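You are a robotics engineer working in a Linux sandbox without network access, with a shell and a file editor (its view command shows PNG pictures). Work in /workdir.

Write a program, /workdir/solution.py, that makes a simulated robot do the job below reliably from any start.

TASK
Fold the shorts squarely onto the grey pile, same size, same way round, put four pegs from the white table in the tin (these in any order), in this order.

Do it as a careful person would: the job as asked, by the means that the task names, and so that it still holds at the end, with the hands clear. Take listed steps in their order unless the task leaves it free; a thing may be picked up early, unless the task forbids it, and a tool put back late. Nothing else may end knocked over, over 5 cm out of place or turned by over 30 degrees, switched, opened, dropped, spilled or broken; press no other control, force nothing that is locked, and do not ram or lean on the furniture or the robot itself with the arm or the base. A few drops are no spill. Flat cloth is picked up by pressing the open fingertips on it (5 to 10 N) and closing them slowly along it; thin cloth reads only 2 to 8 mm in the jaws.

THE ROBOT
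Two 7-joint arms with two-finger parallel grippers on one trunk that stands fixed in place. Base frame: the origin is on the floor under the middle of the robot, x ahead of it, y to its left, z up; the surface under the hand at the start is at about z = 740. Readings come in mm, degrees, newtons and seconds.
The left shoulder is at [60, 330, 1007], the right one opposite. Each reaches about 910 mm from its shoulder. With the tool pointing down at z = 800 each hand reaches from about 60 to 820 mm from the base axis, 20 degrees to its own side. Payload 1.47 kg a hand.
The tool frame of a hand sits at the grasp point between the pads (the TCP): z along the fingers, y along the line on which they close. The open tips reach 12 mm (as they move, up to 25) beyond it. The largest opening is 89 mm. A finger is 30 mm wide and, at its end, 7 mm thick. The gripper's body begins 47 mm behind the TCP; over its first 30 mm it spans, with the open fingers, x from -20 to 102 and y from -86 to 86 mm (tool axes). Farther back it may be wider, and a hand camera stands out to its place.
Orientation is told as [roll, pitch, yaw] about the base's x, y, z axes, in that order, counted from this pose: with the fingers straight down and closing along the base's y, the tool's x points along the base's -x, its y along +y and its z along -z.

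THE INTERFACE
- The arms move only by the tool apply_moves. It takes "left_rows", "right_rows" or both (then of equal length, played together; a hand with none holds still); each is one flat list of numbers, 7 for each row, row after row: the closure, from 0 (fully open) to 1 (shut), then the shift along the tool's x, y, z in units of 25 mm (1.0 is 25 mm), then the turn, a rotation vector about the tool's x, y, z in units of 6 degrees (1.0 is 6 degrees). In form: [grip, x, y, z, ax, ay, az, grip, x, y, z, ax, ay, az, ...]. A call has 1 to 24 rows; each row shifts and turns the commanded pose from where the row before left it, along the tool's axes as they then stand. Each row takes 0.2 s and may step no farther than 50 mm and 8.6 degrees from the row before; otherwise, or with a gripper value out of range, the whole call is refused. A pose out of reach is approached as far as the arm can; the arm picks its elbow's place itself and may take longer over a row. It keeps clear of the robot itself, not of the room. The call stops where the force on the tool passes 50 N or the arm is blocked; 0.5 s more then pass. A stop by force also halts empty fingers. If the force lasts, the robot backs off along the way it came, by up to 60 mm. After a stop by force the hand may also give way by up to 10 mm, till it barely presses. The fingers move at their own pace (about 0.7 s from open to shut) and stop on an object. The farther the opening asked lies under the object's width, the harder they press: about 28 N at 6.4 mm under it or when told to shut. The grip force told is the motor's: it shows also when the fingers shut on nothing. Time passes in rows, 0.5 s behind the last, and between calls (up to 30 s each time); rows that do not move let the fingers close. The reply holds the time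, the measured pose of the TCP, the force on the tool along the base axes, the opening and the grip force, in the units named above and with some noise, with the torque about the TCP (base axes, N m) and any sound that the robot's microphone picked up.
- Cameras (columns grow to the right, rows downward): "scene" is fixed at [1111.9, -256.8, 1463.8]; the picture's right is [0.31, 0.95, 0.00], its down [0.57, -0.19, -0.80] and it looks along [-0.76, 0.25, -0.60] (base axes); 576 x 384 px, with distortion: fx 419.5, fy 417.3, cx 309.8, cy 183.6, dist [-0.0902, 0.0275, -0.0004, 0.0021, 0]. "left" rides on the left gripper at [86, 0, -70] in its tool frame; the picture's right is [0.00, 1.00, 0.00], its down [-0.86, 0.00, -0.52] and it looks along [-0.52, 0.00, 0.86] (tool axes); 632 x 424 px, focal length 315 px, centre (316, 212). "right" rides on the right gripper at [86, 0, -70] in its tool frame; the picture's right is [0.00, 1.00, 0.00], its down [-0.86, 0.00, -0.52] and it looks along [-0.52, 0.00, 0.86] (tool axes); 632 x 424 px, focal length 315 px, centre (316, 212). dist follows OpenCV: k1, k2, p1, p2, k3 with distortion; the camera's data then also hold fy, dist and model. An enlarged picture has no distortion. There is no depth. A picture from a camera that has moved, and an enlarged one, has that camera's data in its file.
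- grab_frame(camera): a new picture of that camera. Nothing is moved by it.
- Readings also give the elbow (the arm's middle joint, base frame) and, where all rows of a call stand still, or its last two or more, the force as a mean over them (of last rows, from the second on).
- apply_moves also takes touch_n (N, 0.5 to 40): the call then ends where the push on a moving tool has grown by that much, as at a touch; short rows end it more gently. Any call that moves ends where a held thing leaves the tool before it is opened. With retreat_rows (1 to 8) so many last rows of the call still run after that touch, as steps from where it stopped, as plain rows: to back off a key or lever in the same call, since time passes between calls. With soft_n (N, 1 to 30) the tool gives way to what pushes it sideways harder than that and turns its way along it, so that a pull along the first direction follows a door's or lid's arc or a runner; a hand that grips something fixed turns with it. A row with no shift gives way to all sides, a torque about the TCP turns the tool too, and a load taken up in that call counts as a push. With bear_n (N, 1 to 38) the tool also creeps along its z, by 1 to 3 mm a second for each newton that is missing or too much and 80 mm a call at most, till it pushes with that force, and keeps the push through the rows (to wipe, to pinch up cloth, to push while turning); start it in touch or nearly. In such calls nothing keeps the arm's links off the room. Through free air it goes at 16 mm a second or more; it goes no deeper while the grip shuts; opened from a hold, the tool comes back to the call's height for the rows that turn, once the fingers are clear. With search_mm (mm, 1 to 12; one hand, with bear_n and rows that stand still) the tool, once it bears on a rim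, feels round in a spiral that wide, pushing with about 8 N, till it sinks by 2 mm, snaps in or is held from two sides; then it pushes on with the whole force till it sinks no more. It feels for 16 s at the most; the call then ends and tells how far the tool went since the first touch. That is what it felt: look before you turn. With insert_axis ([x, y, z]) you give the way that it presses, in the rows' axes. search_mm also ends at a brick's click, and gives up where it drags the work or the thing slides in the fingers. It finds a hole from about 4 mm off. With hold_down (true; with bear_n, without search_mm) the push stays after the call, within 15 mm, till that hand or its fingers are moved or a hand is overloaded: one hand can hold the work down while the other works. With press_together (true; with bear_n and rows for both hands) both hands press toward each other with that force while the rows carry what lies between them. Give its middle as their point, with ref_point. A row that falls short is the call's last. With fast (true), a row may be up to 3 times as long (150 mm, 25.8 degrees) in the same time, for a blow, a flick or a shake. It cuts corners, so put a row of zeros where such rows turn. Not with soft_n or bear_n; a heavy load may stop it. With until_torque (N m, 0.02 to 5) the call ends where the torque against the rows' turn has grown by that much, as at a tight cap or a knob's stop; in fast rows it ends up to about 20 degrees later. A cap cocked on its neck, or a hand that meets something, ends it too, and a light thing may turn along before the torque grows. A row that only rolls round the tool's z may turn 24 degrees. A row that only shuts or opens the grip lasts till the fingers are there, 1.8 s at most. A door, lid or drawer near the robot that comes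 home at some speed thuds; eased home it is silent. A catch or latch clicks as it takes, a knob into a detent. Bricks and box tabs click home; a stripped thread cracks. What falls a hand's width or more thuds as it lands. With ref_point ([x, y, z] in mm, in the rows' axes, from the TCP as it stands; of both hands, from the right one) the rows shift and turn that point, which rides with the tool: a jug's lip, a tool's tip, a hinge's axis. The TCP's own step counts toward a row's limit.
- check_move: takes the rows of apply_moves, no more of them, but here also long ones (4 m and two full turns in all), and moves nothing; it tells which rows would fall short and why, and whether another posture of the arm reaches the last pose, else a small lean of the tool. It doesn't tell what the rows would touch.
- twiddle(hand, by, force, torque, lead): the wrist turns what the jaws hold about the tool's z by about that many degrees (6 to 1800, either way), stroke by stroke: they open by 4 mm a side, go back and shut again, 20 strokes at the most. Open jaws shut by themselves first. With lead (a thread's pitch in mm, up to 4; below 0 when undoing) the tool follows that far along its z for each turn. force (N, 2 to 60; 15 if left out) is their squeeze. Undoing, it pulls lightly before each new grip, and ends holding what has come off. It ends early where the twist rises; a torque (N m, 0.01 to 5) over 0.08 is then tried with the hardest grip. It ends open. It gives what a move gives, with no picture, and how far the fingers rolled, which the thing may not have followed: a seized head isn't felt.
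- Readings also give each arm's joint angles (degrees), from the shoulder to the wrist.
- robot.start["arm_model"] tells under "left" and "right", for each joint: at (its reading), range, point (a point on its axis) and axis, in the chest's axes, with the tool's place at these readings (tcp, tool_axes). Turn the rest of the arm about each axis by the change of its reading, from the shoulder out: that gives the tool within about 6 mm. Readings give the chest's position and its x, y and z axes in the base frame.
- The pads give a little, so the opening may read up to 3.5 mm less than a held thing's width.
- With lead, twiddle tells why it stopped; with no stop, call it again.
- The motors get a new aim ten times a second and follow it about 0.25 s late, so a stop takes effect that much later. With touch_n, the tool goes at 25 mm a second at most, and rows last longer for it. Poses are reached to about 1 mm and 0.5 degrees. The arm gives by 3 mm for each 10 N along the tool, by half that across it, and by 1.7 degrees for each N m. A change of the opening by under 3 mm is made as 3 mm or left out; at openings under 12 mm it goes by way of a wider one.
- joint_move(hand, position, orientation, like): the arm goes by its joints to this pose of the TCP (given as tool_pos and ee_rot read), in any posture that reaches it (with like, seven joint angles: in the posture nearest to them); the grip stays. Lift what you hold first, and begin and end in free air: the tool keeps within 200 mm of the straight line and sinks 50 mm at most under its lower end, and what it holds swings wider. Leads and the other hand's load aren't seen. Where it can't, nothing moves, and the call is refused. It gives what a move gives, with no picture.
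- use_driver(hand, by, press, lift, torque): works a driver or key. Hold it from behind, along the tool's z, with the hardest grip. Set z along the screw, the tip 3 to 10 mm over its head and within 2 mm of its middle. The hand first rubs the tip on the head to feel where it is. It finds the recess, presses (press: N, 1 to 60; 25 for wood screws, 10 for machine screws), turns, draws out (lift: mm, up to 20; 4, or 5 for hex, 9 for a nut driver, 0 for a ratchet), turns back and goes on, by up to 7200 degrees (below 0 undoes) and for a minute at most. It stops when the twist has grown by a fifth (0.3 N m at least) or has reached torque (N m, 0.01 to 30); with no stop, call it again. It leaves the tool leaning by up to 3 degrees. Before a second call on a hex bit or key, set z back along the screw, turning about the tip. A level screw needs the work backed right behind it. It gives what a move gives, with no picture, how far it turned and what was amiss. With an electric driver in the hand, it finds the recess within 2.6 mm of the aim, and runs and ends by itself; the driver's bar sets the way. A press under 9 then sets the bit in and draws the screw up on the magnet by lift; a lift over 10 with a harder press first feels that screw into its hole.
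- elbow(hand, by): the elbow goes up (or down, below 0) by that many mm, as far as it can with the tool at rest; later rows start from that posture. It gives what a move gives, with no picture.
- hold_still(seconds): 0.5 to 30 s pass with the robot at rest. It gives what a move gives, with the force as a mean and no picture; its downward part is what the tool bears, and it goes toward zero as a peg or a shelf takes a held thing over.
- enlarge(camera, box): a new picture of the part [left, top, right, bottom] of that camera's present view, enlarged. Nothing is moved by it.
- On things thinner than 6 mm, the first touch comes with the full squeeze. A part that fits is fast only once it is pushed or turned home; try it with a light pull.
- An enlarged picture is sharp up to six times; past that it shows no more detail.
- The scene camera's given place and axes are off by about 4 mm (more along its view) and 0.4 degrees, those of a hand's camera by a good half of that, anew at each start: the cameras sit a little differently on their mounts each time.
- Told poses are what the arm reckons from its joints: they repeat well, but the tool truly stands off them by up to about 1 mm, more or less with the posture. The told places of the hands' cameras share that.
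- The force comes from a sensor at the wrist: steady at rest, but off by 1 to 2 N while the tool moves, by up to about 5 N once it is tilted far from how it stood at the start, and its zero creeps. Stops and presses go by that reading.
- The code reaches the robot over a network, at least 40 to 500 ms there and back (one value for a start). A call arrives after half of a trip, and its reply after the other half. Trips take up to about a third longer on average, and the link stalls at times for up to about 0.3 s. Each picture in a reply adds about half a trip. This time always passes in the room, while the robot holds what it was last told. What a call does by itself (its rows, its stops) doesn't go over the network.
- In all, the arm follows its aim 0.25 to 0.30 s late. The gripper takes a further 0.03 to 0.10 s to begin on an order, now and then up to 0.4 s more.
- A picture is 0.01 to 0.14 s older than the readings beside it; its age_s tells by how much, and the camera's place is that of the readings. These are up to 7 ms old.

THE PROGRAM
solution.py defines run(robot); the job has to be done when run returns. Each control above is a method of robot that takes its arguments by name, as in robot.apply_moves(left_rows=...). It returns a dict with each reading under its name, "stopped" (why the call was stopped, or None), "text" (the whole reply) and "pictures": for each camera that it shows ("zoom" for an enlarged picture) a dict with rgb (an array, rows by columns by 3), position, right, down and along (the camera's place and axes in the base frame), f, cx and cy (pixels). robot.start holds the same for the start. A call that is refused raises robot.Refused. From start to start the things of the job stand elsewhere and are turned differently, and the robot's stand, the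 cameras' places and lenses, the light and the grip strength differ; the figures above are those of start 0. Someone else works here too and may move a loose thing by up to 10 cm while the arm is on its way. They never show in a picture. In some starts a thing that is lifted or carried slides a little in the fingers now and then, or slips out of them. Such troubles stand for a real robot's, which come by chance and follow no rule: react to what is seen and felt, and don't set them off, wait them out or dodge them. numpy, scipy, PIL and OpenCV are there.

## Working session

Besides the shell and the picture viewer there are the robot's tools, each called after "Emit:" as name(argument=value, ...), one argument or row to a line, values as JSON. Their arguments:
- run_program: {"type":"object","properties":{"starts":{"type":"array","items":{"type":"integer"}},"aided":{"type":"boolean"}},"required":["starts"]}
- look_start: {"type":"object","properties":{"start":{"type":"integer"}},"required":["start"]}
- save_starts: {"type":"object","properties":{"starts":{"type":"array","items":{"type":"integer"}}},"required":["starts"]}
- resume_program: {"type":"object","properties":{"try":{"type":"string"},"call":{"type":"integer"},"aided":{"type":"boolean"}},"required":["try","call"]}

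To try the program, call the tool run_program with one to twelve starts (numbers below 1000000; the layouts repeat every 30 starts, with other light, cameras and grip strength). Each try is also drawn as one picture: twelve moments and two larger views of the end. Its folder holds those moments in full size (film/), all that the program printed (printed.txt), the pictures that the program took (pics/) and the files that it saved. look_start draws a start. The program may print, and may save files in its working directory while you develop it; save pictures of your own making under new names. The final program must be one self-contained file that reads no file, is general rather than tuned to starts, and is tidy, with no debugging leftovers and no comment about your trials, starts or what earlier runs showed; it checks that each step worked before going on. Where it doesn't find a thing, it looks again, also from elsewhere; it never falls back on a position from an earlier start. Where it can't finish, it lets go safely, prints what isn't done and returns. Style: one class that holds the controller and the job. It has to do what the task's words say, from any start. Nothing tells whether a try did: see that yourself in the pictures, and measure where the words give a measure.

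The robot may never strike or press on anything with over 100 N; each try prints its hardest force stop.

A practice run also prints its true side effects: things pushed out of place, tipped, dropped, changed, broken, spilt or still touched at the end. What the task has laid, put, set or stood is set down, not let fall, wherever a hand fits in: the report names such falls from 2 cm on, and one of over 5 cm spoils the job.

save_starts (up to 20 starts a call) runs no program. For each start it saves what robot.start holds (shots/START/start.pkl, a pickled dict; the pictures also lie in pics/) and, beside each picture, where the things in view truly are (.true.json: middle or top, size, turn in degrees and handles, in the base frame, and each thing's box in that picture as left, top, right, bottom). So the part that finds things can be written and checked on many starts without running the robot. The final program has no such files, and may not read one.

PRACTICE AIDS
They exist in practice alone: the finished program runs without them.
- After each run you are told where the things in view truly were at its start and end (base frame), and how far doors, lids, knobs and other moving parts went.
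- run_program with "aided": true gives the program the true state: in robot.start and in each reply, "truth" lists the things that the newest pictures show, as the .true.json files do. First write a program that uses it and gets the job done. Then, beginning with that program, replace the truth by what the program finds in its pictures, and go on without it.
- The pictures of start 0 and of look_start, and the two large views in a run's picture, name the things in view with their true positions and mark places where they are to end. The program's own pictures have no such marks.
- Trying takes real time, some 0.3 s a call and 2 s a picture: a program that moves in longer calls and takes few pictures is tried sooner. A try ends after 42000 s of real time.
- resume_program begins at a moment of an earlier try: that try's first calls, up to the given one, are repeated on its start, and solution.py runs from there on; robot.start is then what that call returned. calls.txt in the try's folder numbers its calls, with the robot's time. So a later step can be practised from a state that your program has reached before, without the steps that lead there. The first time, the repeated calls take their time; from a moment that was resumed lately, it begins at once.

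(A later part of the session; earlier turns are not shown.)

```bash
cd /workdir && cp src/sol.py solution.py && wc -l solution.py && sed -n 1,330p src/sol.py
```

```text
928 solution.py
"""Folds the blue shorts onto the grey pile, then puts the four pegs in the tin.

Lengths are in mm and angles in degrees, in the robot's base frame. A pose is (TCP, tool axes).
"""
import itertools
import math
import re

import cv2
import numpy as np
from scipy.spatial.transform import Rotation

TABLE = 740.0
HANDS = ('left', 'right')
OTHER = {'left': 'right', 'right': 'left'}
SHOULDER = {'left': np.array([60.0, 330.0, 1007.0]), 'right': np.array([60.0, -330.0, 1007.0])}
TOOL_DOWN = np.diag([-1.0, 1.0, -1.0])
UP = np.array([0.0, 0.0, 1.0])
OPEN = 89.0
WRIST_BEHIND = 247.0                      # from the TCP back to the last wrist joint
WRIST_OFFSET = 76.0                       # from that joint across to the forearm
FULL_REACH = 925.0                        # from the shoulder to the fingertips
MAP_ORIGIN = np.array([0.0, -950.0])      # top views have one pixel for each mm
MAP_SIZE = (1150, 1750)
PEG_COUNT, PEG_HEIGHT = 4, 16.0
TIN_SIDE, TIN_HEIGHT, TIN_FLOOR = 120.0, 45.0, 4.0
HALF_SIZE = np.array([480.0, 320.0])      # the shorts once they lie leg on leg
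PILE_TOP = TABLE + 33
PILE_SIZE = np.array([272.0, 310.0])      # crease to waistband, and across
PILE_SHAPE = np.array([(-141, 157), (143, 153), (132, -38), (96, -39), (63, -55), (62, -133), (49, -134),
                       (47, -150), (-31, -144), (-100, -135), (-143, -117)], float)


def turn(axis, angle):
    return Rotation.from_euler(axis, angle, degrees=True).as_matrix()


def aim(azimuth, lean=0.0):
    """Tool axes with the fingers leaning toward the azimuth and the camera on that side."""
    return Rotation.from_euler('zyz', [180, -lean, azimuth], degrees=True).as_matrix() @ TOOL_DOWN


def heading(azimuth):
    return np.array([math.cos(math.radians(azimuth)), math.sin(math.radians(azimuth)), 0.0])


def azimuth_of(vector):
    return math.degrees(math.atan2(vector[1], vector[0]))


def wrap(angle, period=360.0):
    return (angle + period / 2) % period - period / 2


def at_height(point, z):
    return np.array([point[0], point[1], z], float)


def tip_offset(axes):
    """From the TCP to the lowest point of the fingertips."""
    return 25 * axes[:, 2] - 12 * np.clip(axes[2, 0] / 0.17, -1, 1) * axes[:, 0]


def tip_pose(tip, axes):
    return np.asarray(tip, float) - tip_offset(axes), axes


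def stretch(hand, tcp, axes):
    """The distance from shoulder to wrist that a pose needs."""
    joint = tcp - WRIST_BEHIND * axes[:, 2] - SHOULDER[hand]
    along = joint @ axes[:, 2]
    return math.hypot(along, math.sqrt(max(joint @ joint - along ** 2, 0)) - WRIST_OFFSET)


def bearing_and_spin(hand, tcp, axes):
    """The direction from the shoulder to a pose, and how far the camera's side is turned away from it."""
    bearing = azimuth_of(tcp - SHOULDER[hand])
    return bearing, wrap(azimuth_of(axes[:, 1]) + 90 - bearing)


def least_lean(hand, tip, azimuth):
    return next((lean for lean in range(0, 60, 2) if stretch(hand, *tip_pose(tip, aim(azimuth, lean))) < 636), 60)


def reachable(hand, point, axes, near=250.0, far=630.0):
    """The pose that holds the point between the fingertips, leaning as little as the arm allows."""
    point = np.asarray(point, float)
    ray = (point - SHOULDER[hand]) / np.linalg.norm(point - SHOULDER[hand])
    hinge = np.cross(axes[:, 2], ray)
    hinge /= np.linalg.norm(hinge)
    if stretch(hand, point - 22 * axes[:, 2], axes) > far:
        leans = np.arange(0, max(math.degrees(math.acos(axes[:, 2] @ ray)) - 17, 1))
    else:
        leans = -np.arange(50)
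    for lean in leans:
        leant = Rotation.from_rotvec(hinge * lean, degrees=True).as_matrix() @ axes
        if near <= stretch(hand, point - 22 * leant[:, 2], leant) <= far:
            break
    return point - 22 * leant[:, 2], leant


def outlines(mask, least_area):
    """Outlines of the patches in a top view as base-frame points, the largest first."""
    found = cv2.findContours(mask, cv2.RETR_EXTERNAL, cv2.CHAIN_APPROX_NONE)[0]
    found = sorted((c for c in found if cv2.contourArea(c) >= least_area), key=cv2.contourArea, reverse=True)
    return [c[:, 0] + MAP_ORIGIN for c in found]


def to_frame(points, centre, yaw):
    return (np.asarray(points, float)[..., :2] - centre[:2]) @ turn('z', yaw)[:2, :2]


def box_around(points, yaw):
    """The box at this yaw that holds an outline: centre, yaw, size and the outline itself."""
    local = to_frame(points, np.zeros(2), yaw)
    low, high = np.percentile(local, [0.5, 99.5], axis=0)
    return {'centre': turn('z', yaw)[:2, :2] @ (low + high) / 2, 'yaw': yaw, 'size': high - low, 'outline': points}


def square_yaw(points, around):
    """The yaw that stands square to the two ends of an outline."""
    def sharpness(yaw):
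        along = points @ heading(yaw)[:2]
        return (np.convolve(np.bincount((along - along.min()).astype(int)), np.hanning(11)) ** 2).sum()
    return max(around + np.arange(-15, 15.1, 0.25), key=sharpness)


def place_in(box, x, y, z):
    return at_height(box['centre'], z) + turn('z', box['yaw']) @ [x, y, 0]


def box_distance(box, points):
    return np.linalg.norm(np.maximum(np.abs(to_frame(points, box['centre'], box['yaw'])) - box['size'] / 2, 0), axis=-1)


class Job:
    """The controller of both arms, what their cameras find, and the job itself."""

    def __init__(self, robot):
        self.robot = robot
        self.state = robot.start
        self.opening = {hand: OPEN for hand in HANDS}
        self.shorts = self.pile = self.tin = None
        self.pegs, self.misses, self.in_tin = [], [], 0

    # ---------------------------------------------------------------- moving

    def tcp(self, hand):
        return np.array(self.state[hand + '_tool_pos'], float)

    def axes(self, hand):
        return Rotation.from_euler('xyz', self.state[hand + '_ee_rot'], degrees=True).as_matrix() @ TOOL_DOWN

    def tip(self, hand):
        return self.tcp(hand) + tip_offset(self.axes(hand))

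    def gap(self, hand):
        return self.state[hand + '_finger_gap']

    def holds(self, hand, thickness=1.2):
        return self.opening[hand] == 0 and thickness < self.gap(hand) < 30

    def force(self, hand):
        return np.array(self.state[hand + '_ft_force'], float)

    def shifted(self, hand, shift):
        axes = self.axes(hand)
        return reachable(hand, self.tcp(hand) + 22 * axes[:, 2] + shift, axes, 190, 640)

    def go(self, *keys, step=47.0, carrying=False, **options):
        """Moves through key poses; True if nothing stopped the hands or kept them short.

        A key maps hands to (TCP, axes, opening), cut short or with None for what stays as it is,
        and may ask under 'rows' for at least that many rows.
        """
        hands = [hand for hand in HANDS if any(hand in key for key in keys)]
        way = [{hand: (self.tcp(hand), self.axes(hand), self.opening[hand]) for hand in hands}]
        for key in keys:
            spans, count = {}, key.get('rows', 1)
            for hand, begin in way[-1].items():
                end = [old if new is None else new for old, new in itertools.zip_longest(begin, key.get(hand, ()))]
                shift, spin = end[0] - begin[0], Rotation.from_matrix(begin[1].T @ end[1]).as_rotvec()
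                spans[hand] = (*begin, shift, spin, end[2] - begin[2])
                count = max(count, np.linalg.norm(shift) / step, math.degrees(np.linalg.norm(spin)) / 8.2)
            for part in np.linspace(0, 1, math.ceil(count) + 1)[1:]:
                way.append({hand: (tcp + part * shift, axes @ Rotation.from_rotvec(part * spin).as_matrix(),
                                   opening + part * change)
                            for hand, (tcp, axes, opening, shift, spin, change) in spans.items()})
        while len(way) > 1:
            batch = way[:25]
            self.state = self.robot.apply_moves(**{hand + '_rows': self.rows(hand, batch) for hand in hands}, **options)
            stop = self.state['stopped'] or ''
            row = re.search(r'row (\d+)', stop)
            done = min(int(row.group(1)), len(batch) - 1) if row else len(batch) - 1
            self.opening.update({hand: batch[done][hand][2] for hand in hands})
            if 'left the tool' in stop and not carrying:
                here = {hand: (self.tcp(hand), self.axes(hand)) for hand in hands}
                return self.go(here, *way[done:], step=step, **options)
            if stop or self.shortfall() > 12:
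                return False
            way = way[done:]
        return True

    @staticmethod
    def rows(hand, way):
        numbers = []
        for before, after in zip(way, way[1:]):
            (tcp, axes, _), (next_tcp, next_axes, opening) = before[hand], after[hand]
            spin = Rotation.from_matrix(axes.T @ next_axes).as_rotvec(degrees=True)
            numbers += [np.clip(1 - opening / OPEN, 0, 1), *axes.T @ (next_tcp - tcp) / 25, *spin / 6]
        return [float(number) for number in numbers]

    def shortfall(self):
        notes = ' '.join(str(value) for name, value in self.state.items() if 'reach' in name)
        return max(map(float, re.findall(r'short by ([0-9.]+) mm', notes)), default=0.0)

    def swing(self, hand, tcp, axes, elbow_out=0.0):
        """Joint move to a pose, in a posture with the elbow high and the wrist far from its limits."""
        side = 1 if hand == 'right' else -1
        bearing, spin = bearing_and_spin(hand, tcp, axes)
        posture = [side * bearing - 0.8 * elbow_out, 25 + 0.3 * elbow_out, elbow_out, 100, -0.5 * elbow_out, 70,
                   -side * spin]
        orientation = Rotation.from_matrix(axes @ TOOL_DOWN).as_euler('xyz', degrees=True)
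        try:
            self.state = self.robot.joint_move(hand=hand, position=tcp.tolist(), orientation=orientation.tolist(),
                                               like=posture)
        except self.robot.Refused:
            return False
        return np.linalg.norm(self.tcp(hand) - tcp) < 10

    def carry(self, hand, tcp, axes):
        """A straight move at an easy pace, so that a thing that slips out doesn't fly far."""
        poses = (self.tcp(hand), self.axes(hand)), (tcp, axes)
        ends = [[*pose[0] + 22 * pose[1][:, 2], sum(bearing_and_spin(hand, *pose))] for pose in poses]
        between = [{hand: reachable(hand, key[:3], aim(key[3]))} for key in np.linspace(*ends, 5)[1:-1]]
        far = np.linalg.norm(tcp - self.tcp(hand)) > 100
        return self.go(*(between if far else []), {hand: (tcp, axes)}, step=32, carrying=True)

    def travel(self, hand, tcp, axes, elbow_out=0.0):
        """Takes a hand through free air to a pose; an empty one goes by a joint move where it can."""
        return (self.holds(hand) and self.carry(hand, tcp, axes)
                or self.swing(hand, tcp, axes, elbow_out) or self.go({hand: (tcp, axes)}))

    def pinch(self, grips, force, rows, inner_stays):
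        """Presses the open fingertips on the cloth and closes them along it; grips: hand -> (middle, axes, opening)."""
        def above(height):
            return {hand: (*tip_pose(middle + height * UP, axes), opening)
                    for hand, (middle, axes, opening) in grips.items()}

        if not (self.go(above(35)) and self.go(above(4), step=25)):
            return
        still = {hand: () for hand in grips}
        self.go({**still, 'rows': 4}, bear_n=force)
        shut = {hand: (self.tcp(hand) + inner_stays * (opening / 2 - 3) * axes[:, 1], None, 0.0)
                for hand, (_, axes, opening) in grips.items()}
        self.go({**shut, 'rows': rows}, still, bear_n=force)

    # ---------------------------------------------------------------- seeing

    def look(self, camera):
        return self.sort_pixels(self.robot.grab_frame(camera=camera)['pictures'][camera], camera)

    def sort_pixels(self, picture, camera):
        """A view: the camera's geometry and a mask for each colour that matters."""
        lens = np.array([[picture['f'], 0, picture['cx'] - 0.5],
                         [0, picture.get('fy', picture['f']), picture['cy'] - 0.5], [0, 0, 1]])
        rgb = np.asarray(picture['rgb'], np.uint8)
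        if picture.get('dist') is not None:
            rgb = cv2.undistort(rgb, lens, np.array(picture['dist'], float))
        rgb = cv2.GaussianBlur(rgb, (0, 0), 0.8).astype(np.float32) + 1
        clear = np.ones(rgb.shape[:2], np.uint8)
        if camera in HANDS:
            for finger in self.finger_shapes(self.gap(camera)):
                pixels = finger @ lens.T
                cv2.fillConvexPoly(clear, cv2.convexHull((pixels[:, :2] / pixels[:, 2:]).astype(np.int32)), 0)
        level = rgb.mean(axis=2)
        plain = (np.ptp(rgb, axis=2) < 0.25 * level) & (clear > 0) & (rgb.max(axis=2) < 250)
        pale = plain & (level >= np.percentile(level[plain], 70)) if plain.any() else level > 0
        white = np.median(rgb[pale], axis=0)
        red, green, blue = np.moveaxis(rgb / white, 2, 0)
        level = (red + green + blue) / 3
        tint = np.ptp(rgb / white, axis=2) / level
        masks = {'blue': (blue > 1.35 * red) & (green > 1.1 * red) & (blue - red > 0.1),
                 'yellow': (green > 1.9 * blue) & (red > 1.9 * blue) & (green > 0.72 * red) & (green > 0.3),
                 'red': (red > 2.0 * green) & (red > 2.0 * blue) & (red > 0.2),
                 'plain': (tint < 0.25) & (level > 0.12) & (clear > 0),
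                 'dull': (tint < 0.45) & (level > 0.12)}
        view = {name: mask.astype(np.uint8) * 255 for name, mask in masks.items()}
        view['clear'], view['level'] = clear * 255, np.log(level)
        view['matrix'] = lens @ np.array([picture['right'], picture['down'], picture['along']], float)
        view['position'] = np.array(picture['position'], float)
        return view

    @staticmethod
    def finger_shapes(gap):
        """The corners of both fingers with their linkage, in the axes of the hand's camera."""
        camera = np.array([[0, 1, 0], [-0.857, 0, -0.515], [-0.515, 0, 0.857]])
        tip = 26 - 14 * (gap / OPEN) ** 2
        levels = ((tip, 16, 9), (tip - 45, 17, 16), (-40, 20, 30))
        for side in (1, -1):
            corners = [(x * half, side * (gap / 2 + y), z) for z, half, thick in levels
                       for x in (1, -1) for y in (-2, thick)]
            yield (np.array(corners) - [86, 0, -70]) @ camera.T

    @staticmethod
    def warp(view, image, z):
        """An image of a view as it would look from straight above if all of it lay at height z."""
        plane = np.column_stack([(1, 0, 0), (0, 1, 0), at_height(MAP_ORIGIN, z) - view['position']])
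        return cv2.warpPerspective(image, view['matrix'] @ plane, MAP_SIZE,
                                   flags=cv2.INTER_LINEAR | cv2.WARP_INVERSE_MAP)

    def top_view(self, view, mask, z):
        return (self.warp(view, mask, z) > 127).astype(np.uint8)

    def solids(self, view, colour, height):
        """Boxes round the footprints of the upright things of one colour that stand on the table."""
        mask = cv2.morphologyEx(view[colour], cv2.MORPH_CLOSE, np.ones((7, 7), np.uint8))
        boxes = []
        for contour in cv2.findContours(mask, cv2.RETR_EXTERNAL, cv2.CHAIN_APPROX_SIMPLE)[0]:
            if cv2.contourArea(contour) < 25:
                continue
            patch = cv2.fillConvexPoly(np.zeros_like(mask), cv2.convexHull(contour), 255)
            rim = (cv2.dilate(patch, np.ones((15, 15), np.uint8)) > patch) & (view['clear'] > 0)
            if (view['dull'] | view['blue'])[rim].sum() < 0.35 * 255 * rim.sum():
                continue
            base = self.top_view(view, patch, TABLE + 2) & self.top_view(view, patch, TABLE + height - 2)
            for outline in outlines(base, 150)[:1]:
                centre, size, yaw = cv2.minAreaRect(outline.astype(np.float32))
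                if size[0] < size[1]:
                    size, yaw = size[::-1], yaw + 90
```

```bash
cd /workdir && sed -n 330,640p src/sol.py
```

```text
                    size, yaw = size[::-1], yaw + 90
                left, top, width, depth = cv2.boundingRect(contour)
                whole = min(left, top) > 0 and left + width < mask.shape[1] and top + depth < mask.shape[0]
                boxes.append({'centre': np.array(centre), 'size': np.array(size), 'yaw': wrap(yaw, 180),
                              'outline': outline, 'whole': whole})
        return boxes

    def find_tin(self, view):
        tins = [box for box in self.solids(view, 'red', TIN_HEIGHT) if 100 < box['size'][1] <= box['size'][0] < 140]
        return min(tins, key=lambda box: box['size'][0] - box['size'][1], default=None)

    def find_pegs(self, view):
        pegs = [box for box in self.solids(view, 'yellow', PEG_HEIGHT) if 30 < box['size'][0] < 160]
        for peg in pegs:
            moments = cv2.moments(peg['outline'].astype(np.float32))
            peg['whole'] &= bool(58 < peg['size'][0] < 90 and peg['size'][1] > 13)
            peg['yaw'] = azimuth_of((moments['mu20'] - moments['mu02'], 2 * moments['mu11'])) / 2
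        return pegs

    def cloth_outline(self, views, z):
        mask = np.maximum.reduce([self.top_view(view, view['blue'], z) for view in views])
        parts = outlines(cv2.morphologyEx(mask, cv2.MORPH_OPEN, np.ones((3, 3), np.uint8)), 8000)
        return np.vstack(parts) if parts else None

    def find_flat_shorts(self, views):
        """The spread shorts: a frame on the middle of the hem, x toward the waistband, and their outline."""
        outline = self.cloth_outline(views, TABLE + 5)
        if outline is None:
            return None
        yaw = 0.0
        for _ in range(3):
            hem = [outline[np.argmax(outline @ heading(yaw + side)[:2])] for side in (135, -135)]
            waist = [outline[np.argmax(outline @ heading(yaw + side)[:2])] for side in (30, -30)]
            centre = np.mean(hem, axis=0)
            axis = np.mean(waist, axis=0) - centre
            yaw = azimuth_of(axis)
        width, length = np.linalg.norm(hem[0] - hem[1]), np.linalg.norm(axis)
        return {'centre': centre, 'yaw': yaw, 'outline': outline, 'hem': hem, 'length': length,
                'whole': 590 < width < 680 and 440 < length < 520 and 340 < np.linalg.norm(waist[0] - waist[1]) < 450}

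    @staticmethod
    def edges(frame, x):
        """The least and the greatest y of an outline at this x, both in its own frame."""
        local = to_frame(frame['outline'], frame['centre'], frame['yaw'])
        across = local[np.argsort(np.abs(local[:, 0] - x))[:40], 1]
        return across.min(), across.max()

    def find_pile(self, view, centre, yaw, reach):
        """Fits the outline of folded shorts to the steps from grey to white, within reach of a guess."""
        points, normals = [], []
        for begin, end in zip(PILE_SHAPE, np.roll(PILE_SHAPE, -1, axis=0)):
            length = np.linalg.norm(end - begin)
            points += list(np.linspace(begin, end, int(length / 9) + 3)[1:-1])
            normals += [(end - begin)[::-1] * [-1, 1] / length] * (len(points) - len(normals))
        points, normals = np.array(points), np.array(normals)
        plain = cv2.erode(self.top_view(view, view['plain'], PILE_TOP - 4), np.ones((3, 3), np.uint8))
        level = np.where(plain, cv2.blur(self.warp(view, view['level'], PILE_TOP - 4), (3, 3)), np.nan)

        def level_at(places):
            x, y = np.clip(np.rint(places - MAP_ORIGIN).astype(int), 0, np.array(MAP_SIZE) - 1).T
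            return level[y, x]

        def fit(centres, angle, band):
            outside, inside = (level_at((points + side * normals) @ turn('z', -angle)[:2, :2] + centres[:, None])
                               for side in (band, -band))
            scores = np.nan_to_num(np.clip(outside - inside, -0.1, 0.3)).mean(axis=0) / 0.3
            return scores.max(), angle, centres[scores.argmax()]

        for span, pitch, swivel, band in ((reach, 10, 4, 9), (12, 3, 1, 5), (3, 1, 0.3, 3)):
            steps = np.arange(-span, span + 1, pitch)
            centres = np.asarray(centre[:2]) + np.array(list(itertools.product(steps, steps)))
            score, yaw, centre = max((fit(centres, yaw + k * swivel, band) for k in range(-4, 5)), key=lambda f: f[0])
        return {'centre': centre, 'yaw': yaw, 'size': PILE_SIZE} if score > 0.25 else None

    @staticmethod
    def look_pose(hand, point, azimuth, height=340.0):
        """A pose from which the hand's camera sees the table round the point, clear of the fingers."""
        return (*reachable(hand, at_height(point, TABLE + height) - 25 * heading(azimuth), aim(azimuth, 22)), OPEN)

    def survey(self):
        """Finds the spread shorts and the tin from above."""
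        start = [self.sort_pixels(picture, camera) for camera, picture in self.robot.start['pictures'].items()]
        outline = self.cloth_outline(start, TABLE + 5)
        middle = np.array([500.0, 0.0]) if outline is None else (outline.min(axis=0) + outline.max(axis=0)) / 2
        for height in (340, 340, 400, 440):
            poses = {'right': self.look_pose('right', middle + [0, -270], -90, height),
                     'left': self.look_pose('left', middle + [0, 270], 90, height)}
            for hand in [hand for hand in poses if not self.swing(hand, *poses[hand][:2])]:
                self.travel(hand, *poses[hand][:2])
            views = [self.look(hand) for hand in HANDS]
            self.shorts = self.find_flat_shorts(views)
            self.tin = self.find_tin(views[0]) or self.tin
            if self.shorts and self.shorts['whole']:
                return
            outline = self.cloth_outline(views + [self.look('scene')], TABLE + 5)
            if outline is not None:
                middle = (outline.min(axis=0) + outline.max(axis=0)) / 2
        raise RuntimeError('the shorts were not found lying flat')

    def locate_tin(self, turned=0.0):
        """Brings the left hand over the tin, turned by so much against its sides, and measures it anew."""
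        guess = self.tin['centre'] if self.tin else place_in(self.shorts, 260, 380, 0)
        for height in (190, 260, 340, 400):
            azimuth = self.grip_azimuth('left', guess, wrap(self.tin['yaw'], 90) + turned if self.tin else 0)
            self.travel('left', *self.look_pose('left', guess, azimuth, height)[:2])
            tin = self.find_tin(self.look('left'))
            if tin and tin['whole']:
                self.tin = tin
                return
            rough = tin or self.find_tin(self.look('scene'))
            guess = rough['centre'] if rough else guess
        raise RuntimeError('the tin was not found')

    # ---------------------------------------------------------------- freeing the cloth from the tin

    def touches_tin(self):
        return bool(self.tin) and box_distance(self.tin, self.shorts['outline']).min() < 7

    def draw_tin_off(self, home):
        """Pins the cloth down, tips the tin toward it and draws it off, then stands it 30 mm beside its home."""
        self.locate_tin()
        outline, yaw = self.shorts['outline'], self.shorts['yaw']
        caught = outline[np.argmin(box_distance(self.tin, outline))]
        lengthwise = yaw + wrap(self.tin['yaw'] - yaw, 90)
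        along, outward, axes = heading(lengthwise), heading(lengthwise + 90), aim(lengthwise)
        pivot = at_height(self.tin['centre'], TABLE + 2) - (TIN_SIDE / 2 - 1) * outward
        pivot += np.clip((caught - self.tin['centre']) @ along[:2], -30, 30) * along
        wall = tip_pose(pivot + 20 * UP, axes)[0]
        pin = place_in(self.shorts, to_frame(caught, self.shorts['centre'], yaw)[0] + 14, 50, TABLE + 6)
        pinning = aim(yaw + 75, max(35, least_lean('right', pin, yaw + 75)))

        def tipped(angle, shift):
            tilt = Rotation.from_rotvec(angle * along, degrees=True).as_matrix()
            return {'left': (pivot + tilt @ (wall - pivot) + 34 * UP + shift, tilt @ axes)}

        self.travel('right', *tip_pose(pin + 70 * UP, pinning), elbow_out=30)
        self.go({'left': (wall + 32 * UP, axes, 24.0), 'right': (*tip_pose(pin + 20 * UP, pinning), 14.0)})
        if self.go({'left': (wall,), 'right': tip_pose(pin, pinning)}, step=6, touch_n=8):
            self.go({'left': (None, None, 0.0)})
        if self.holds('left'):
            for depth in (10, 3, 3):
                if self.force('right')[2] < 15:
                    self.go({'right': (self.tcp('right') - depth * UP,)}, step=3)
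            self.go(tipped(0, -4 * outward), carrying=True)
        for force in (18, 24, 30):
            if not (self.holds('left') and self.go(tipped(45, 5 * outward), carrying=True)):
                break
            if self.go(tipped(45, 65 * outward), step=10, carrying=True, touch_n=force):
                break
            self.go(tipped(45, 25 * outward), tipped(-10, 25 * outward), carrying=True)
        if self.holds('left'):
            aside = at_height(home - self.tin['centre'], 0) + 30 * outward
            self.go(tipped(0, aside), {'left': (wall + aside + 6 * UP,)}, carrying=True)
            self.go({'left': (wall + aside - 3 * UP,)}, step=3, carrying=True, touch_n=3)
            self.go({'left': (None, None, 24.0)})
        self.go({hand: (self.tcp(hand) + 90 * UP,) for hand in HANDS})

    def free_shorts(self):
        """A tin that stands on the edge of the cloth catches it and would be dragged along."""
        home = self.tin['centre'] if self.tin else None
        for _ in range(3):
            if not self.touches_tin():
                return
            self.draw_tin_off(home)
            self.survey()
        if self.touches_tin():
            raise RuntimeError('the shorts stay caught on the tin')

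    # ---------------------------------------------------------------- first fold: left half onto right half

    def corner_grip(self, opening):
        """The right hand's grip on the left corner of the hem that keeps its wrist clear of the left arm."""
        yaw = self.shorts['yaw']
        joints = [SHOULDER['left'] - 267 * UP, SHOULDER['left'], np.array(self.state['left_elbow'], float),
                  self.tcp('left') - WRIST_BEHIND * self.axes('left')[:, 2]]
        left_arm = np.vstack([np.linspace(a, b, 20) for a, b in zip(joints, joints[1:])])
        choices = []
        for angle in range(45, 96, 10):
            inset = [np.interp(angle, [45, 75], [6, 0]), np.interp(angle, [45, 75], [-6, -22]), 0]
            middle = at_height(self.shorts['hem'][0], TABLE + 3) + turn('z', yaw) @ inset
            middle -= (opening / 2 - 10) * heading(yaw + angle + 90)
            for lean in range(least_lean('right', middle, yaw + angle), 62, 4):
                tcp, axes = tip_pose(middle + 20 * UP, aim(yaw + angle, lean))
                room = np.linalg.norm(left_arm - (tcp - WRIST_BEHIND * axes[:, 2]), axis=1).min()
                choices.append((min(room, 190) - 0.3 * angle - 0.1 * lean - 2 * max(lean - 40, 0), angle, lean, middle))
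        return max(choices, key=lambda choice: choice[0])[1:]

    def side_grip(self, opening):
        """The left hand's grip on the left edge, a little short of the waistband."""
        x, angle = self.shorts['length'] - 85, -20
        middle = place_in(self.shorts, x, self.edges(self.shorts, x)[1], TABLE + 3)
        middle -= (opening / 2 - 10) * heading(self.shorts['yaw'] + angle + 90)
        return angle, least_lean('left', middle, self.shorts['yaw'] + angle), middle

    def take_edge(self):
        """Pinches up the left edge with both hands; returns each hand's turn against the shorts and its lean."""
        yaw, opening = self.shorts['yaw'], {'left': 43.0, 'right': 33.0}
        grips = {'left': self.side_grip(opening['left'])}
        angle, lean, middle = grips['left']
        self.travel('left', *tip_pose(middle + 85 * UP, aim(yaw + angle, lean)), elbow_out=45)
        grips['right'] = angle, lean, middle = self.corner_grip(opening['right'])
        self.travel('right', *tip_pose(middle + [30, -170, 70], aim(yaw + angle, max(lean, 25))), elbow_out=55)
        self.go({'right': (*tip_pose(middle + [15, -90, 40], aim(yaw + angle, max(lean, 25))), opening['right'])})
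        for attempt in range(4):
            places = {hand: (middle - 3 * attempt * heading(yaw + angle + 90), aim(yaw + angle, lean),
                             opening[hand] + 6 * attempt)
                      for hand, (angle, lean, middle) in grips.items() if not self.holds(hand)}
            if attempt:
                self.go({hand: (None, None, 24.0) for hand in places})
            self.pinch(places, 7 + attempt, 8, True)
            if all(map(self.holds, HANDS)):
                return {hand: grip[:2] for hand, grip in grips.items()}
        return None

    def fold_lengthwise(self):
        """Lays the left half on the right half and returns the middle of the result, or None if the cloth is lost.

        Where the left arm would be too short for the way down, the lifted shorts are first drawn toward it.
        A thick pleat in the left hand shortens the flap, so that hand then stops sooner.
        """
        grips, yaw = self.take_edge(), self.shorts['yaw']
        if grips is None:
            return None
        held = {hand: to_frame(self.tip(hand), self.shorts['centre'], yaw) for hand in HANDS}
        short, last_height = {'left': 21, 'right': 6}, {'left': 21, 'right': 28}
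        extra_height, lag = {'left': 5, 'right': 22}, {'left': 0, 'right': 25}
        ahead, aside = to_frame(SHOULDER['left'], place_in(self.shorts, *held['left'] * [1, -1], 0), yaw)
        draw = max(aside - math.sqrt(max(885 ** 2 - ahead ** 2, 0)), 0)

        def flap(hand, phase, pull, mirrored):
            """Up to the fold line at phase 1, then straight down to the other side at phase 2."""
            (x, width), (angle, lean) = held[hand], grips[hand]
            if phase <= 1:
                arc = phase * math.pi / 2
                y, z = width * math.cos(arc), width * (math.sin(arc) + 1 - math.cos(arc)) / 2
            else:
                y, z = (1 - phase) * (width - short[hand]), (2 - phase) * width + (phase - 1) * last_height[hand]
            z += np.interp(phase, [0.6, 0.9, 1.0, 1.25], [0, 1, 1, 0]) * extra_height[hand]
            y += np.interp(phase, [0.5, 1.0, 1.2, 1.7], [0, 1, 1, 0]) * lag[hand]
            y += pull * (draw + 0.3 * width * (phase < 0.65))
            if hand == 'left':
                outward_lean, last_lean, last_angle = lean * (1 - phase / 2), 0, -10
            else:
                outward_lean = np.interp(phase, [0, 0.6, 1.1, 1.8], [lean, 45, 40, 0])
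                last_lean, last_angle = np.interp(phase, [1.4, 1.95], [0, mirrored * lean]), -angle
                x += np.interp(phase, [0.5, 1.7], [0, 10])
            spin = np.interp(phase, [0.8, 1.9], [0, last_angle - angle])
            axes = turn('z', yaw + angle) @ turn('y', -outward_lean) @ aim(spin, last_lean)
            return reachable(hand, place_in(self.shorts, x, y, TABLE + 2 + z), axes, near=200, far=635)

        phases = [*np.linspace(0, 2, 27), 2]
        steps = [(phase, phase > 0.65) for phase in phases]
        if draw:
            steps[9:9] = [(phases[8], pull) for pull in np.linspace(0.1, 1, 10)]

        def path(mirrored=1):
            return [{hand: flap(hand, *step, mirrored) for hand in HANDS} for step in steps]

        lifted = self.go(*path()[1:-14], carrying=True)
        short['left'] += np.interp(self.gap('left'), [2.5, 3.2], [0, 18])
        if not (lifted and self.go(*path()[-14:], carrying=True)):
            reached = np.argmin([np.linalg.norm(key['left'][0] - self.tcp('left')) for key in path()])
            if steps[reached][0] < 1.45:
                self.go(*path()[reached::-1])
                return None
            self.go(*path(mirrored=0)[reached:])
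        away = {'left': heading(yaw - 90), 'right': heading(yaw - 135)}
        self.go({hand: (None, None, 24.0) for hand in HANDS},
                *[{hand: self.shifted(hand, far * away[hand] + rise * UP) for hand in HANDS}
                  for far, rise in ((12, 0), (32, 6), (32, 60))], step=20)
        return place_in(self.shorts, 240, draw - 150, 0)

    def fold_in_half(self):
        """Folds the shorts leg on leg, checks the result and returns the box round it."""
        for _ in range(3):
            self.survey()
            self.free_shorts()
            middle = self.fold_lengthwise()
            if middle is None:
                self.let_go()
                continue
            half = self.measure_for_pile(middle)
            if np.all(np.abs(half['size'] - HALF_SIZE) < 60):
                return half
        raise RuntimeError('the shorts could not be folded leg on leg')

    # ---------------------------------------------------------------- second fold: across, onto the pile

    def measure_for_pile(self, middle):
        """Finds the half-folded shorts and the pile to their right; returns the shorts' box."""
        spots = {'left': middle, 'right': place_in(self.shorts, 270, -470, 0)}
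        for height in (340, 380, 420):
            for hand in ('right', 'left'):
                self.travel(hand, *self.look_pose(hand, spots[hand], -90, height)[:2], elbow_out=20)
            self.go({hand: (None, None, OPEN) for hand in HANDS})
            views = [self.look(hand) for hand in HANDS]
            outline = self.cloth_outline(views, TABLE + 10)
            self.pile = self.find_pile(views[1], spots['right'], self.shorts['yaw'], 130) or self.pile
            if outline is not None and self.pile:
                return box_around(outline, (self.shorts['yaw'] + square_yaw(outline, self.shorts['yaw'])) / 2)
            rough = self.find_pile(self.look('scene'), spots['right'], self.shorts['yaw'], 300)
            spots['right'] = rough['centre'] if rough else spots['right'] + [40, -30, 0]
        raise RuntimeError('the grey pile was not found')

    def take_crease(self, half, drop, opening):
        """Pinches all layers with both hands, this far from the waistband; returns the left grip's place across."""
        x = half['size'][0] / 2 - drop
        straight = np.median([self.edges(half, x + further)[1] for further in (30, 60, 90, 120)])
        right = self.edges(half, x)[0] + 34
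        corner = place_in(self.pile, *self.pile['size'] * [-0.5, 0.5], PILE_TOP)
        inset = np.interp(np.linalg.norm(corner - SHOULDER['left']), [860, 900], [25, 2])
```

```bash
cd /workdir && sed -n 640,940p src/sol.py
```

```text
        inset = np.interp(np.linalg.norm(corner - SHOULDER['left']), [860, 900], [25, 2])
        across = {'left': max(straight - inset, right + 200), 'right': right}
        azimuth = half['yaw'] - 90
        spots = {hand: place_in(half, x, across[hand], TABLE + 6) for hand in HANDS}
        grips = {hand: (spot, aim(azimuth, least_lean(hand, spot, azimuth)), opening) for hand, spot in spots.items()}
        for attempt in range(3):
            self.pinch(grips, 9 + 2 * attempt, 10, False)
            if all(self.holds(hand, 6.5) for hand in HANDS):
                return across['left']
            self.go({hand: (None, None, opening) for hand in HANDS})
        raise RuntimeError('the half-folded shorts could not be pinched up')

    def follow_pile(self):
        """Notes if the pile has moved; from its right, where the camera now is, its side makes it seem nearer."""
        seen = self.find_pile(self.look('right'), self.pile['centre'], self.pile['yaw'], 110)
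        if seen:
            seen['centre'] = place_in(seen, -2, 6, 0)[:2]
            if np.linalg.norm(seen['centre'] - self.pile['centre']) > 9 or abs(seen['yaw'] - self.pile['yaw']) > 2.5:
                self.pile = seen

    def fold_onto_pile(self, half):
        """Lifts the shorts by their crease, so that both ends hang down, and lays them on the pile waistband up."""
        opening = 78.0
        drop, pleat = self.pile['size'][0] - 6, opening / 2 - 5
        hang = drop - pleat
        across = self.take_crease(half, drop, opening)
        tips = {hand: self.tip(hand) for hand in HANDS}
        span = np.linalg.norm(tips['left'] - tips['right']) + 4
        clear = 40 * heading(half['yaw'] + 90)
        lifts = [{hand: reachable(hand, tips[hand] + clear + rise * UP, aim(half['yaw'] - 90)) for hand in HANDS}
                 for rise in (25, hang + 75)]
        if not self.go(*lifts, step=30, carrying=True):
            raise RuntimeError('the shorts slipped from the fingers')

        def laying(left_to_lay, rise, shift, least_slant=0.0):
            """Both hands while so much cloth still hangs; the crease slants where the left arm is short."""
            frame = turn('z', self.pile['yaw'])
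            x = pleat + 3 - self.pile['size'][0] / 2 + left_to_lay + shift
            foot = place_in(self.pile, x, across - 6, PILE_TOP + 1)
            for slant in np.arange(least_slant, np.interp(left_to_lay, [0, 90], [1, 36])):
                sine, cosine = math.sin(math.radians(slant)), math.cos(math.radians(slant))
                line = frame @ [-sine, cosine, 0]
                left = foot + left_to_lay * (sine * line + cosine * UP) + rise * UP
                if np.linalg.norm((left - SHOULDER['left'])[:2]) < 860:
                    break
            left -= (left - SHOULDER['left']) * max(1 - FULL_REACH / np.linalg.norm(left - SHOULDER['left']), 0)
            axes = aim(self.pile['yaw'] + slant - 90, slant)
            return {'left': reachable('left', left, axes, far=635),
                    'right': reachable('right', left + span * (sine * UP - cosine * line), axes, far=625)}, slant

        self.go({**laying(hang, 35, -110)[0], 'rows': 12}, carrying=True)
        self.follow_pile()
        lead = 0.6 * laying(hang, 30, 0)[1] - 10      # cloth hanging from a slanted crease touches down short
        over, slant = laying(hang, 30, lead)
        keys = [laying(rest, np.interp(rest, [0, 40, hang], [22, 5, 0]), lead * rest / hang,
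                       slant * (rest / hang) ** 1.5)[0] for rest in np.linspace(hang, 0, 15)]
        if not (self.go({**over, 'rows': 6}, {'rows': 4}, carrying=True) and self.go(*keys, carrying=True)):
            raise RuntimeError('laying the shorts on the pile was interrupted')
        self.release_crease()

    def release_crease(self):
        """Lets go, drawing the fingers out backward, and pats down what the pinch has left standing."""
        back, axes = -heading(self.pile['yaw']), aim(self.pile['yaw'] - 90)
        tips = {hand: self.tip(hand) for hand in HANDS}

        def above(far, height):
            return {hand: (*reachable(hand, at_height(tip + far * back, PILE_TOP + height), axes, 190, 640), 10.0)
                    for hand, tip in tips.items()}

        self.go({**{hand: (self.tcp(hand) + 8 * back, None, 32.0) for hand in HANDS}, 'rows': 2},
                *[{hand: self.shifted(hand, far * back + rise * UP) for hand in HANDS}
                  for far, rise in ((12, 16), (30, 40), (30, 80))], step=10)
        for far, height in ((10, 16), (25, 10)):
            self.go(above(far, 70), above(far, height + 15), step=25)
            self.go(above(far, height), step=5, touch_n=8)
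            self.go(above(far, 70), step=15)

    def misfit(self):
        """How far the shorts reach past the pile's near, right, far and left edge; infinite if they aren't seen."""
        for height in (350, 420):
            self.go({'left': (*reachable('left', place_in(self.shorts, 150, 100, TABLE + 220), aim(-45)), OPEN),
                     'right': self.look_pose('right', self.pile['centre'], -90, height)})
            outline = self.cloth_outline([self.look('right')], PILE_TOP + 10)
            if outline is not None:
                local = to_frame(outline, self.pile['centre'], self.pile['yaw'])
                return np.concatenate([-local.min(axis=0), local.max(axis=0)]) - np.tile(self.pile['size'] / 2, 2)
        return np.full(4, np.inf)

    def check_fold(self):
        worst = np.abs(self.misfit()).max()
        if worst > 70:
            raise RuntimeError('the shorts did not come to lie on the pile')
        if worst > 25:
            print(f'Not done neatly: an edge of the shorts lies {worst:.0f} mm from that of the pile.')

    # ---------------------------------------------------------------- pegs

    def loose_pegs(self, view):
        self.tin = self.find_tin(view) or self.tin
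        return [peg for peg in self.find_pegs(view) if not self.tin or box_distance(self.tin, peg['centre']) > 0]

    def park(self, hand):
        side = 1 if hand == 'left' else -1
        if side * self.tcp(hand)[1] < 400 or self.tcp(hand)[2] < TABLE + 200:
            self.travel(hand, *reachable(hand, [400, side * 520, TABLE + 290], aim(side * 30, 15)))

    def grip_azimuth(self, hand, point, yaw):
        """Of the two ways along this yaw, the one that points away from the shoulder."""
        bearing = azimuth_of(point[:2] - SHOULDER[hand][:2])
        return bearing + wrap(yaw - bearing, 180)

    def peg_grip(self, hand, peg, azimuth=None):
        """The least awkward grip on a peg, and how awkward it is: leaning sideways, a finger tends to ride over it."""
        if azimuth is None:
            azimuth = self.grip_azimuth(hand, peg['centre'], peg['yaw'])
        tilt = sum(14 * side for side in (1, -1)
                   if box_distance(self.pile, peg['centre'] + side * 60 * heading(azimuth + 90)[:2]) < 15)
        misses = sum(who == hand and np.linalg.norm(where - peg['centre']) < 40 for who, where in self.misses)
        choices = []
        for lean in (0, 15, 30):
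            tcp, axes = reachable(hand, at_height(peg['centre'], TABLE + 6), aim(azimuth, lean) @ turn('x', tilt), 185)
            room = np.linalg.norm((tcp - WRIST_BEHIND * axes[:, 2] - SHOULDER[OTHER[hand]])[:2])
            awkward = np.degrees(np.arcsin(np.abs(axes[2, :2]))) @ [0.4, 1] + max(215 - room, 0) / 2 + 15 * misses
            choices.append((awkward + max(stretch(hand, tcp, axes) - 630, 0), tcp, axes))
        return min(choices, key=lambda choice: choice[0])

    def hover(self, hand, pose, opening):
        """Goes to a pose; close to its own shoulder the arm gets there only with the elbow turned out."""
        if np.linalg.norm(pose[0] - self.tcp(hand)) > 130 or (pose[1] * self.axes(hand)).sum() < 2:
            self.swing(hand, *pose, elbow_out=np.interp(stretch(hand, *pose), [150, 230, 300], [80, 50, 0]))
        self.go({hand: (*pose, opening)})

    def close_in(self, hand, peg):
        """Hovers close above a peg, following it if it has been moved, and returns where it is now."""
        found = True
        for looks_left in (3, 2, 1, 0):
            axes = self.peg_grip(hand, peg)[2] @ turn('y', 0 if found else 12)
            above = at_height(peg['centre'], TABLE + (130 if found else 300))
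            self.hover(hand, reachable(hand, above, axes, near=200), 60.0)
            nearest = min(self.loose_pegs(self.look(hand)), default=None,
                          key=lambda other: np.linalg.norm(other['centre'] - peg['centre']))
            if found and nearest and np.linalg.norm(nearest['centre'] - peg['centre']) < 40:
                if nearest['whole'] or not looks_left:
                    return nearest
            found, peg = nearest is not None, nearest or peg
        return None

    def grip_peg(self, hand, peg):
        """Grips a peg across its middle and lifts it."""
        facing = azimuth_of(self.axes(hand)[:, 1]) + 90
        _, tcp, axes = self.peg_grip(hand, peg, facing + wrap(peg['yaw'] - facing, 180))
        back, slope = -axes[:, 2], np.abs(axes[2, :2]).sum()
        if not self.go({hand: (tcp + 70 * back, axes, 36.0)}, {hand: (tcp + 22 * back,)}):
            self.go({hand: self.shifted(hand, 80 * UP)})
            return
        self.go({hand: (tcp + 20 * slope * back,)}, step=5, touch_n=6)
        if np.linalg.norm(self.tcp(hand) - tcp) < 7 + 20 * slope:
            self.go({hand: (tcp + 10 * slope * back, None, 0.0), 'rows': 3})
        if self.gap(hand) > 30:
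            self.go({hand: (None, None, 42.0)})
        self.go({hand: (tcp + 50 * back,)}, {hand: (tcp + 50 * back + 80 * UP,)}, carrying=True)

    def lay_flat(self, hand, peg):
        """A peg that looks much too short stands on its end: a light push at its top lays it down."""
        inward = azimuth_of(place_in(self.shorts, 240, 0, 0)[:2] - peg['centre'])
        push = heading(inward + wrap(peg['yaw'] - inward, 180))
        tcp, axes = reachable(hand, at_height(peg['centre'], TABLE + 56) - 55 * push, self.axes(hand), near=185)
        self.go({hand: (tcp + 70 * UP, axes, 12.0)})
        if self.go({hand: (tcp,)}, step=5, touch_n=5):
            self.go({hand: (tcp + 85 * push,)}, step=5, touch_n=5)
        self.go({hand: self.shifted(hand, 75 * UP)})

    def pick_peg(self, hand, peg):
        """Tries for a peg once more if it was moved or missed, and notes where a hand has failed."""
        for _ in range(2):
            seen = self.close_in(hand, peg)
            if seen and seen['size'][0] < 55:
                self.lay_flat(hand, seen)
                seen = self.close_in(hand, seen)
            if seen is None:
                break
            self.grip_peg(hand, seen)
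            if self.holds(hand, 8):
                return True
            peg = seen
        self.misses.append((hand, peg['centre']))
        return False

    def set_down(self, hand, spot, yaw, clearance):
        """Lowers the held peg onto the spot until it touches, and lets go; False if it never got there."""
        tcp, axes = reachable(hand, spot + 6 * UP, aim(self.grip_azimuth(hand, spot, yaw)), near=185)
        if not self.go({hand: (tcp + (clearance + 45) * UP, axes)}, {hand: (tcp + clearance * UP,)}, carrying=True):
            return False
        for depth, step in ((6, 5), (-6, 2)):
            if not self.go({hand: (tcp + depth * UP,)}, step=step, carrying=True, touch_n=4):
                break
        landed = self.tcp(hand)[2] - tcp[2] < PEG_HEIGHT + 4
        if landed:
            self.go({hand: (None, None, self.gap(hand) + 12)})
        self.go({hand: (at_height(self.tcp(hand), tcp[2] + 120),)})
        return landed

    def lay_aside(self, hand):
        """Lays the held peg on a free spot in the middle of the table, and looks for it if it is lost on the way."""
        across = -0.6 * self.shorts['centre'][1]
        others = [thing['centre'] for thing in self.pegs + [self.tin] if thing]
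        spots = [place_in(self.shorts, x, across + y, TABLE) for y in (0, 70) for x in (110, 210, 310)]
        spot = max(spots, key=lambda s: min([95] + [np.linalg.norm(s[:2] - other) for other in others]))
        self.travel(hand, *reachable(hand, spot + 110 * UP, aim(self.grip_azimuth(hand, spot, 0))))
        if self.holds(hand, 8) and self.set_down(hand, spot, 0, 14):
            self.pegs.append({'centre': spot[:2], 'yaw': 0.0})
        else:
            self.let_go()
            self.scan(hand, [(160, across - 60)])

    def put_in_tin(self):
        """Lays the held peg in the tin: two side by side on its floor, the next two across them."""
        layer, side = divmod(self.in_tin % PEG_COUNT, 2)
        for offset in (19, 12):
            self.locate_tin(90 * layer)
            if not self.holds('left', 8):
                return
            yaw = wrap(self.tin['yaw'], 90) + 90 * layer
            spot = at_height(self.tin['centre'], TABLE + TIN_FLOOR + layer * PEG_HEIGHT)
            spot += (1 - 2 * side) * offset * heading(yaw + 90)
            if self.set_down('left', spot, yaw, TABLE + TIN_HEIGHT + 6 - spot[2]):
                self.in_tin += 1
                return

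    def scan(self, hand, spots):
        """Notes the pegs that the hand sees lying loose round some spots on the table."""
        for x, y in spots:
            spot = place_in(self.shorts, x, y, 0)
            azimuth = azimuth_of(spot - SHOULDER[hand]) + (45 if hand == 'left' else 0)
            self.travel(hand, *self.look_pose(hand, spot, azimuth, 330)[:2])
            self.go({hand: (None, None, OPEN)})
            self.pegs += [peg for peg in self.loose_pegs(self.look(hand))
                          if all(np.linalg.norm(peg['centre'] - other['centre']) > 30 for other in self.pegs)]

    def hand_for(self, peg):
        return 'right' if self.peg_grip('right', peg)[0] + 4 < self.peg_grip('left', peg)[0] else 'left'

    def gather_pegs(self):
        """The left hand fills the tin; the right hand first passes over the pegs that suit it better."""
        for attempt in range(5):
            self.pegs = []
            self.scan('left', [(220, 300), (480, 150)][:2 if attempt else 1])
            self.park('left')
            self.scan('right', [(120, -420), (150, -130), (480, -330)][:3 if attempt else 1])
            for peg in [peg for peg in self.pegs if self.hand_for(peg) == 'right']:
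                if self.pick_peg('right', peg):
                    self.pegs = [other for other in self.pegs if other is not peg]
                    self.lay_aside('right')
            self.park('right')
            for peg in [peg for peg in self.pegs if self.hand_for(peg) == 'left']:
                if self.pick_peg('left', peg):
                    self.put_in_tin()
                if self.holds('left', 8):
                    self.lay_aside('left')
            self.locate_tin()
            if self.in_tin >= PEG_COUNT and not self.loose_pegs(self.look('left')):
                return
        raise RuntimeError(f'only {self.in_tin} of {PEG_COUNT} pegs were put in the tin')

    # ---------------------------------------------------------------- the job

    def let_go(self):
        """Lowers whatever a hand still holds until it touches, opens, and lifts both hands clear."""
        holding = list(filter(self.holds, HANDS))
        if holding:
            self.go({hand: self.shifted(hand, (TABLE + 10 - self.tip(hand)[2]) * UP) for hand in holding},
                    step=6, touch_n=5)
            self.go({hand: (None, None, 34.0) for hand in holding})
        self.go({hand: self.shifted(hand, max(TABLE + 150 - self.tip(hand)[2], 0) * UP) for hand in HANDS})

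    def run(self):
        left_to_do = ['fold the shorts onto the pile', 'put the pegs in the tin']
        try:
            self.fold_onto_pile(self.fold_in_half())
            self.check_fold()
            left_to_do.pop(0)
            self.gather_pegs()
        except (RuntimeError, self.robot.Refused) as trouble:
            print(f'Not done: {" and ".join(left_to_do)}; {trouble}.')
            self.let_go()


def run(robot):
    Job(robot).run()
```

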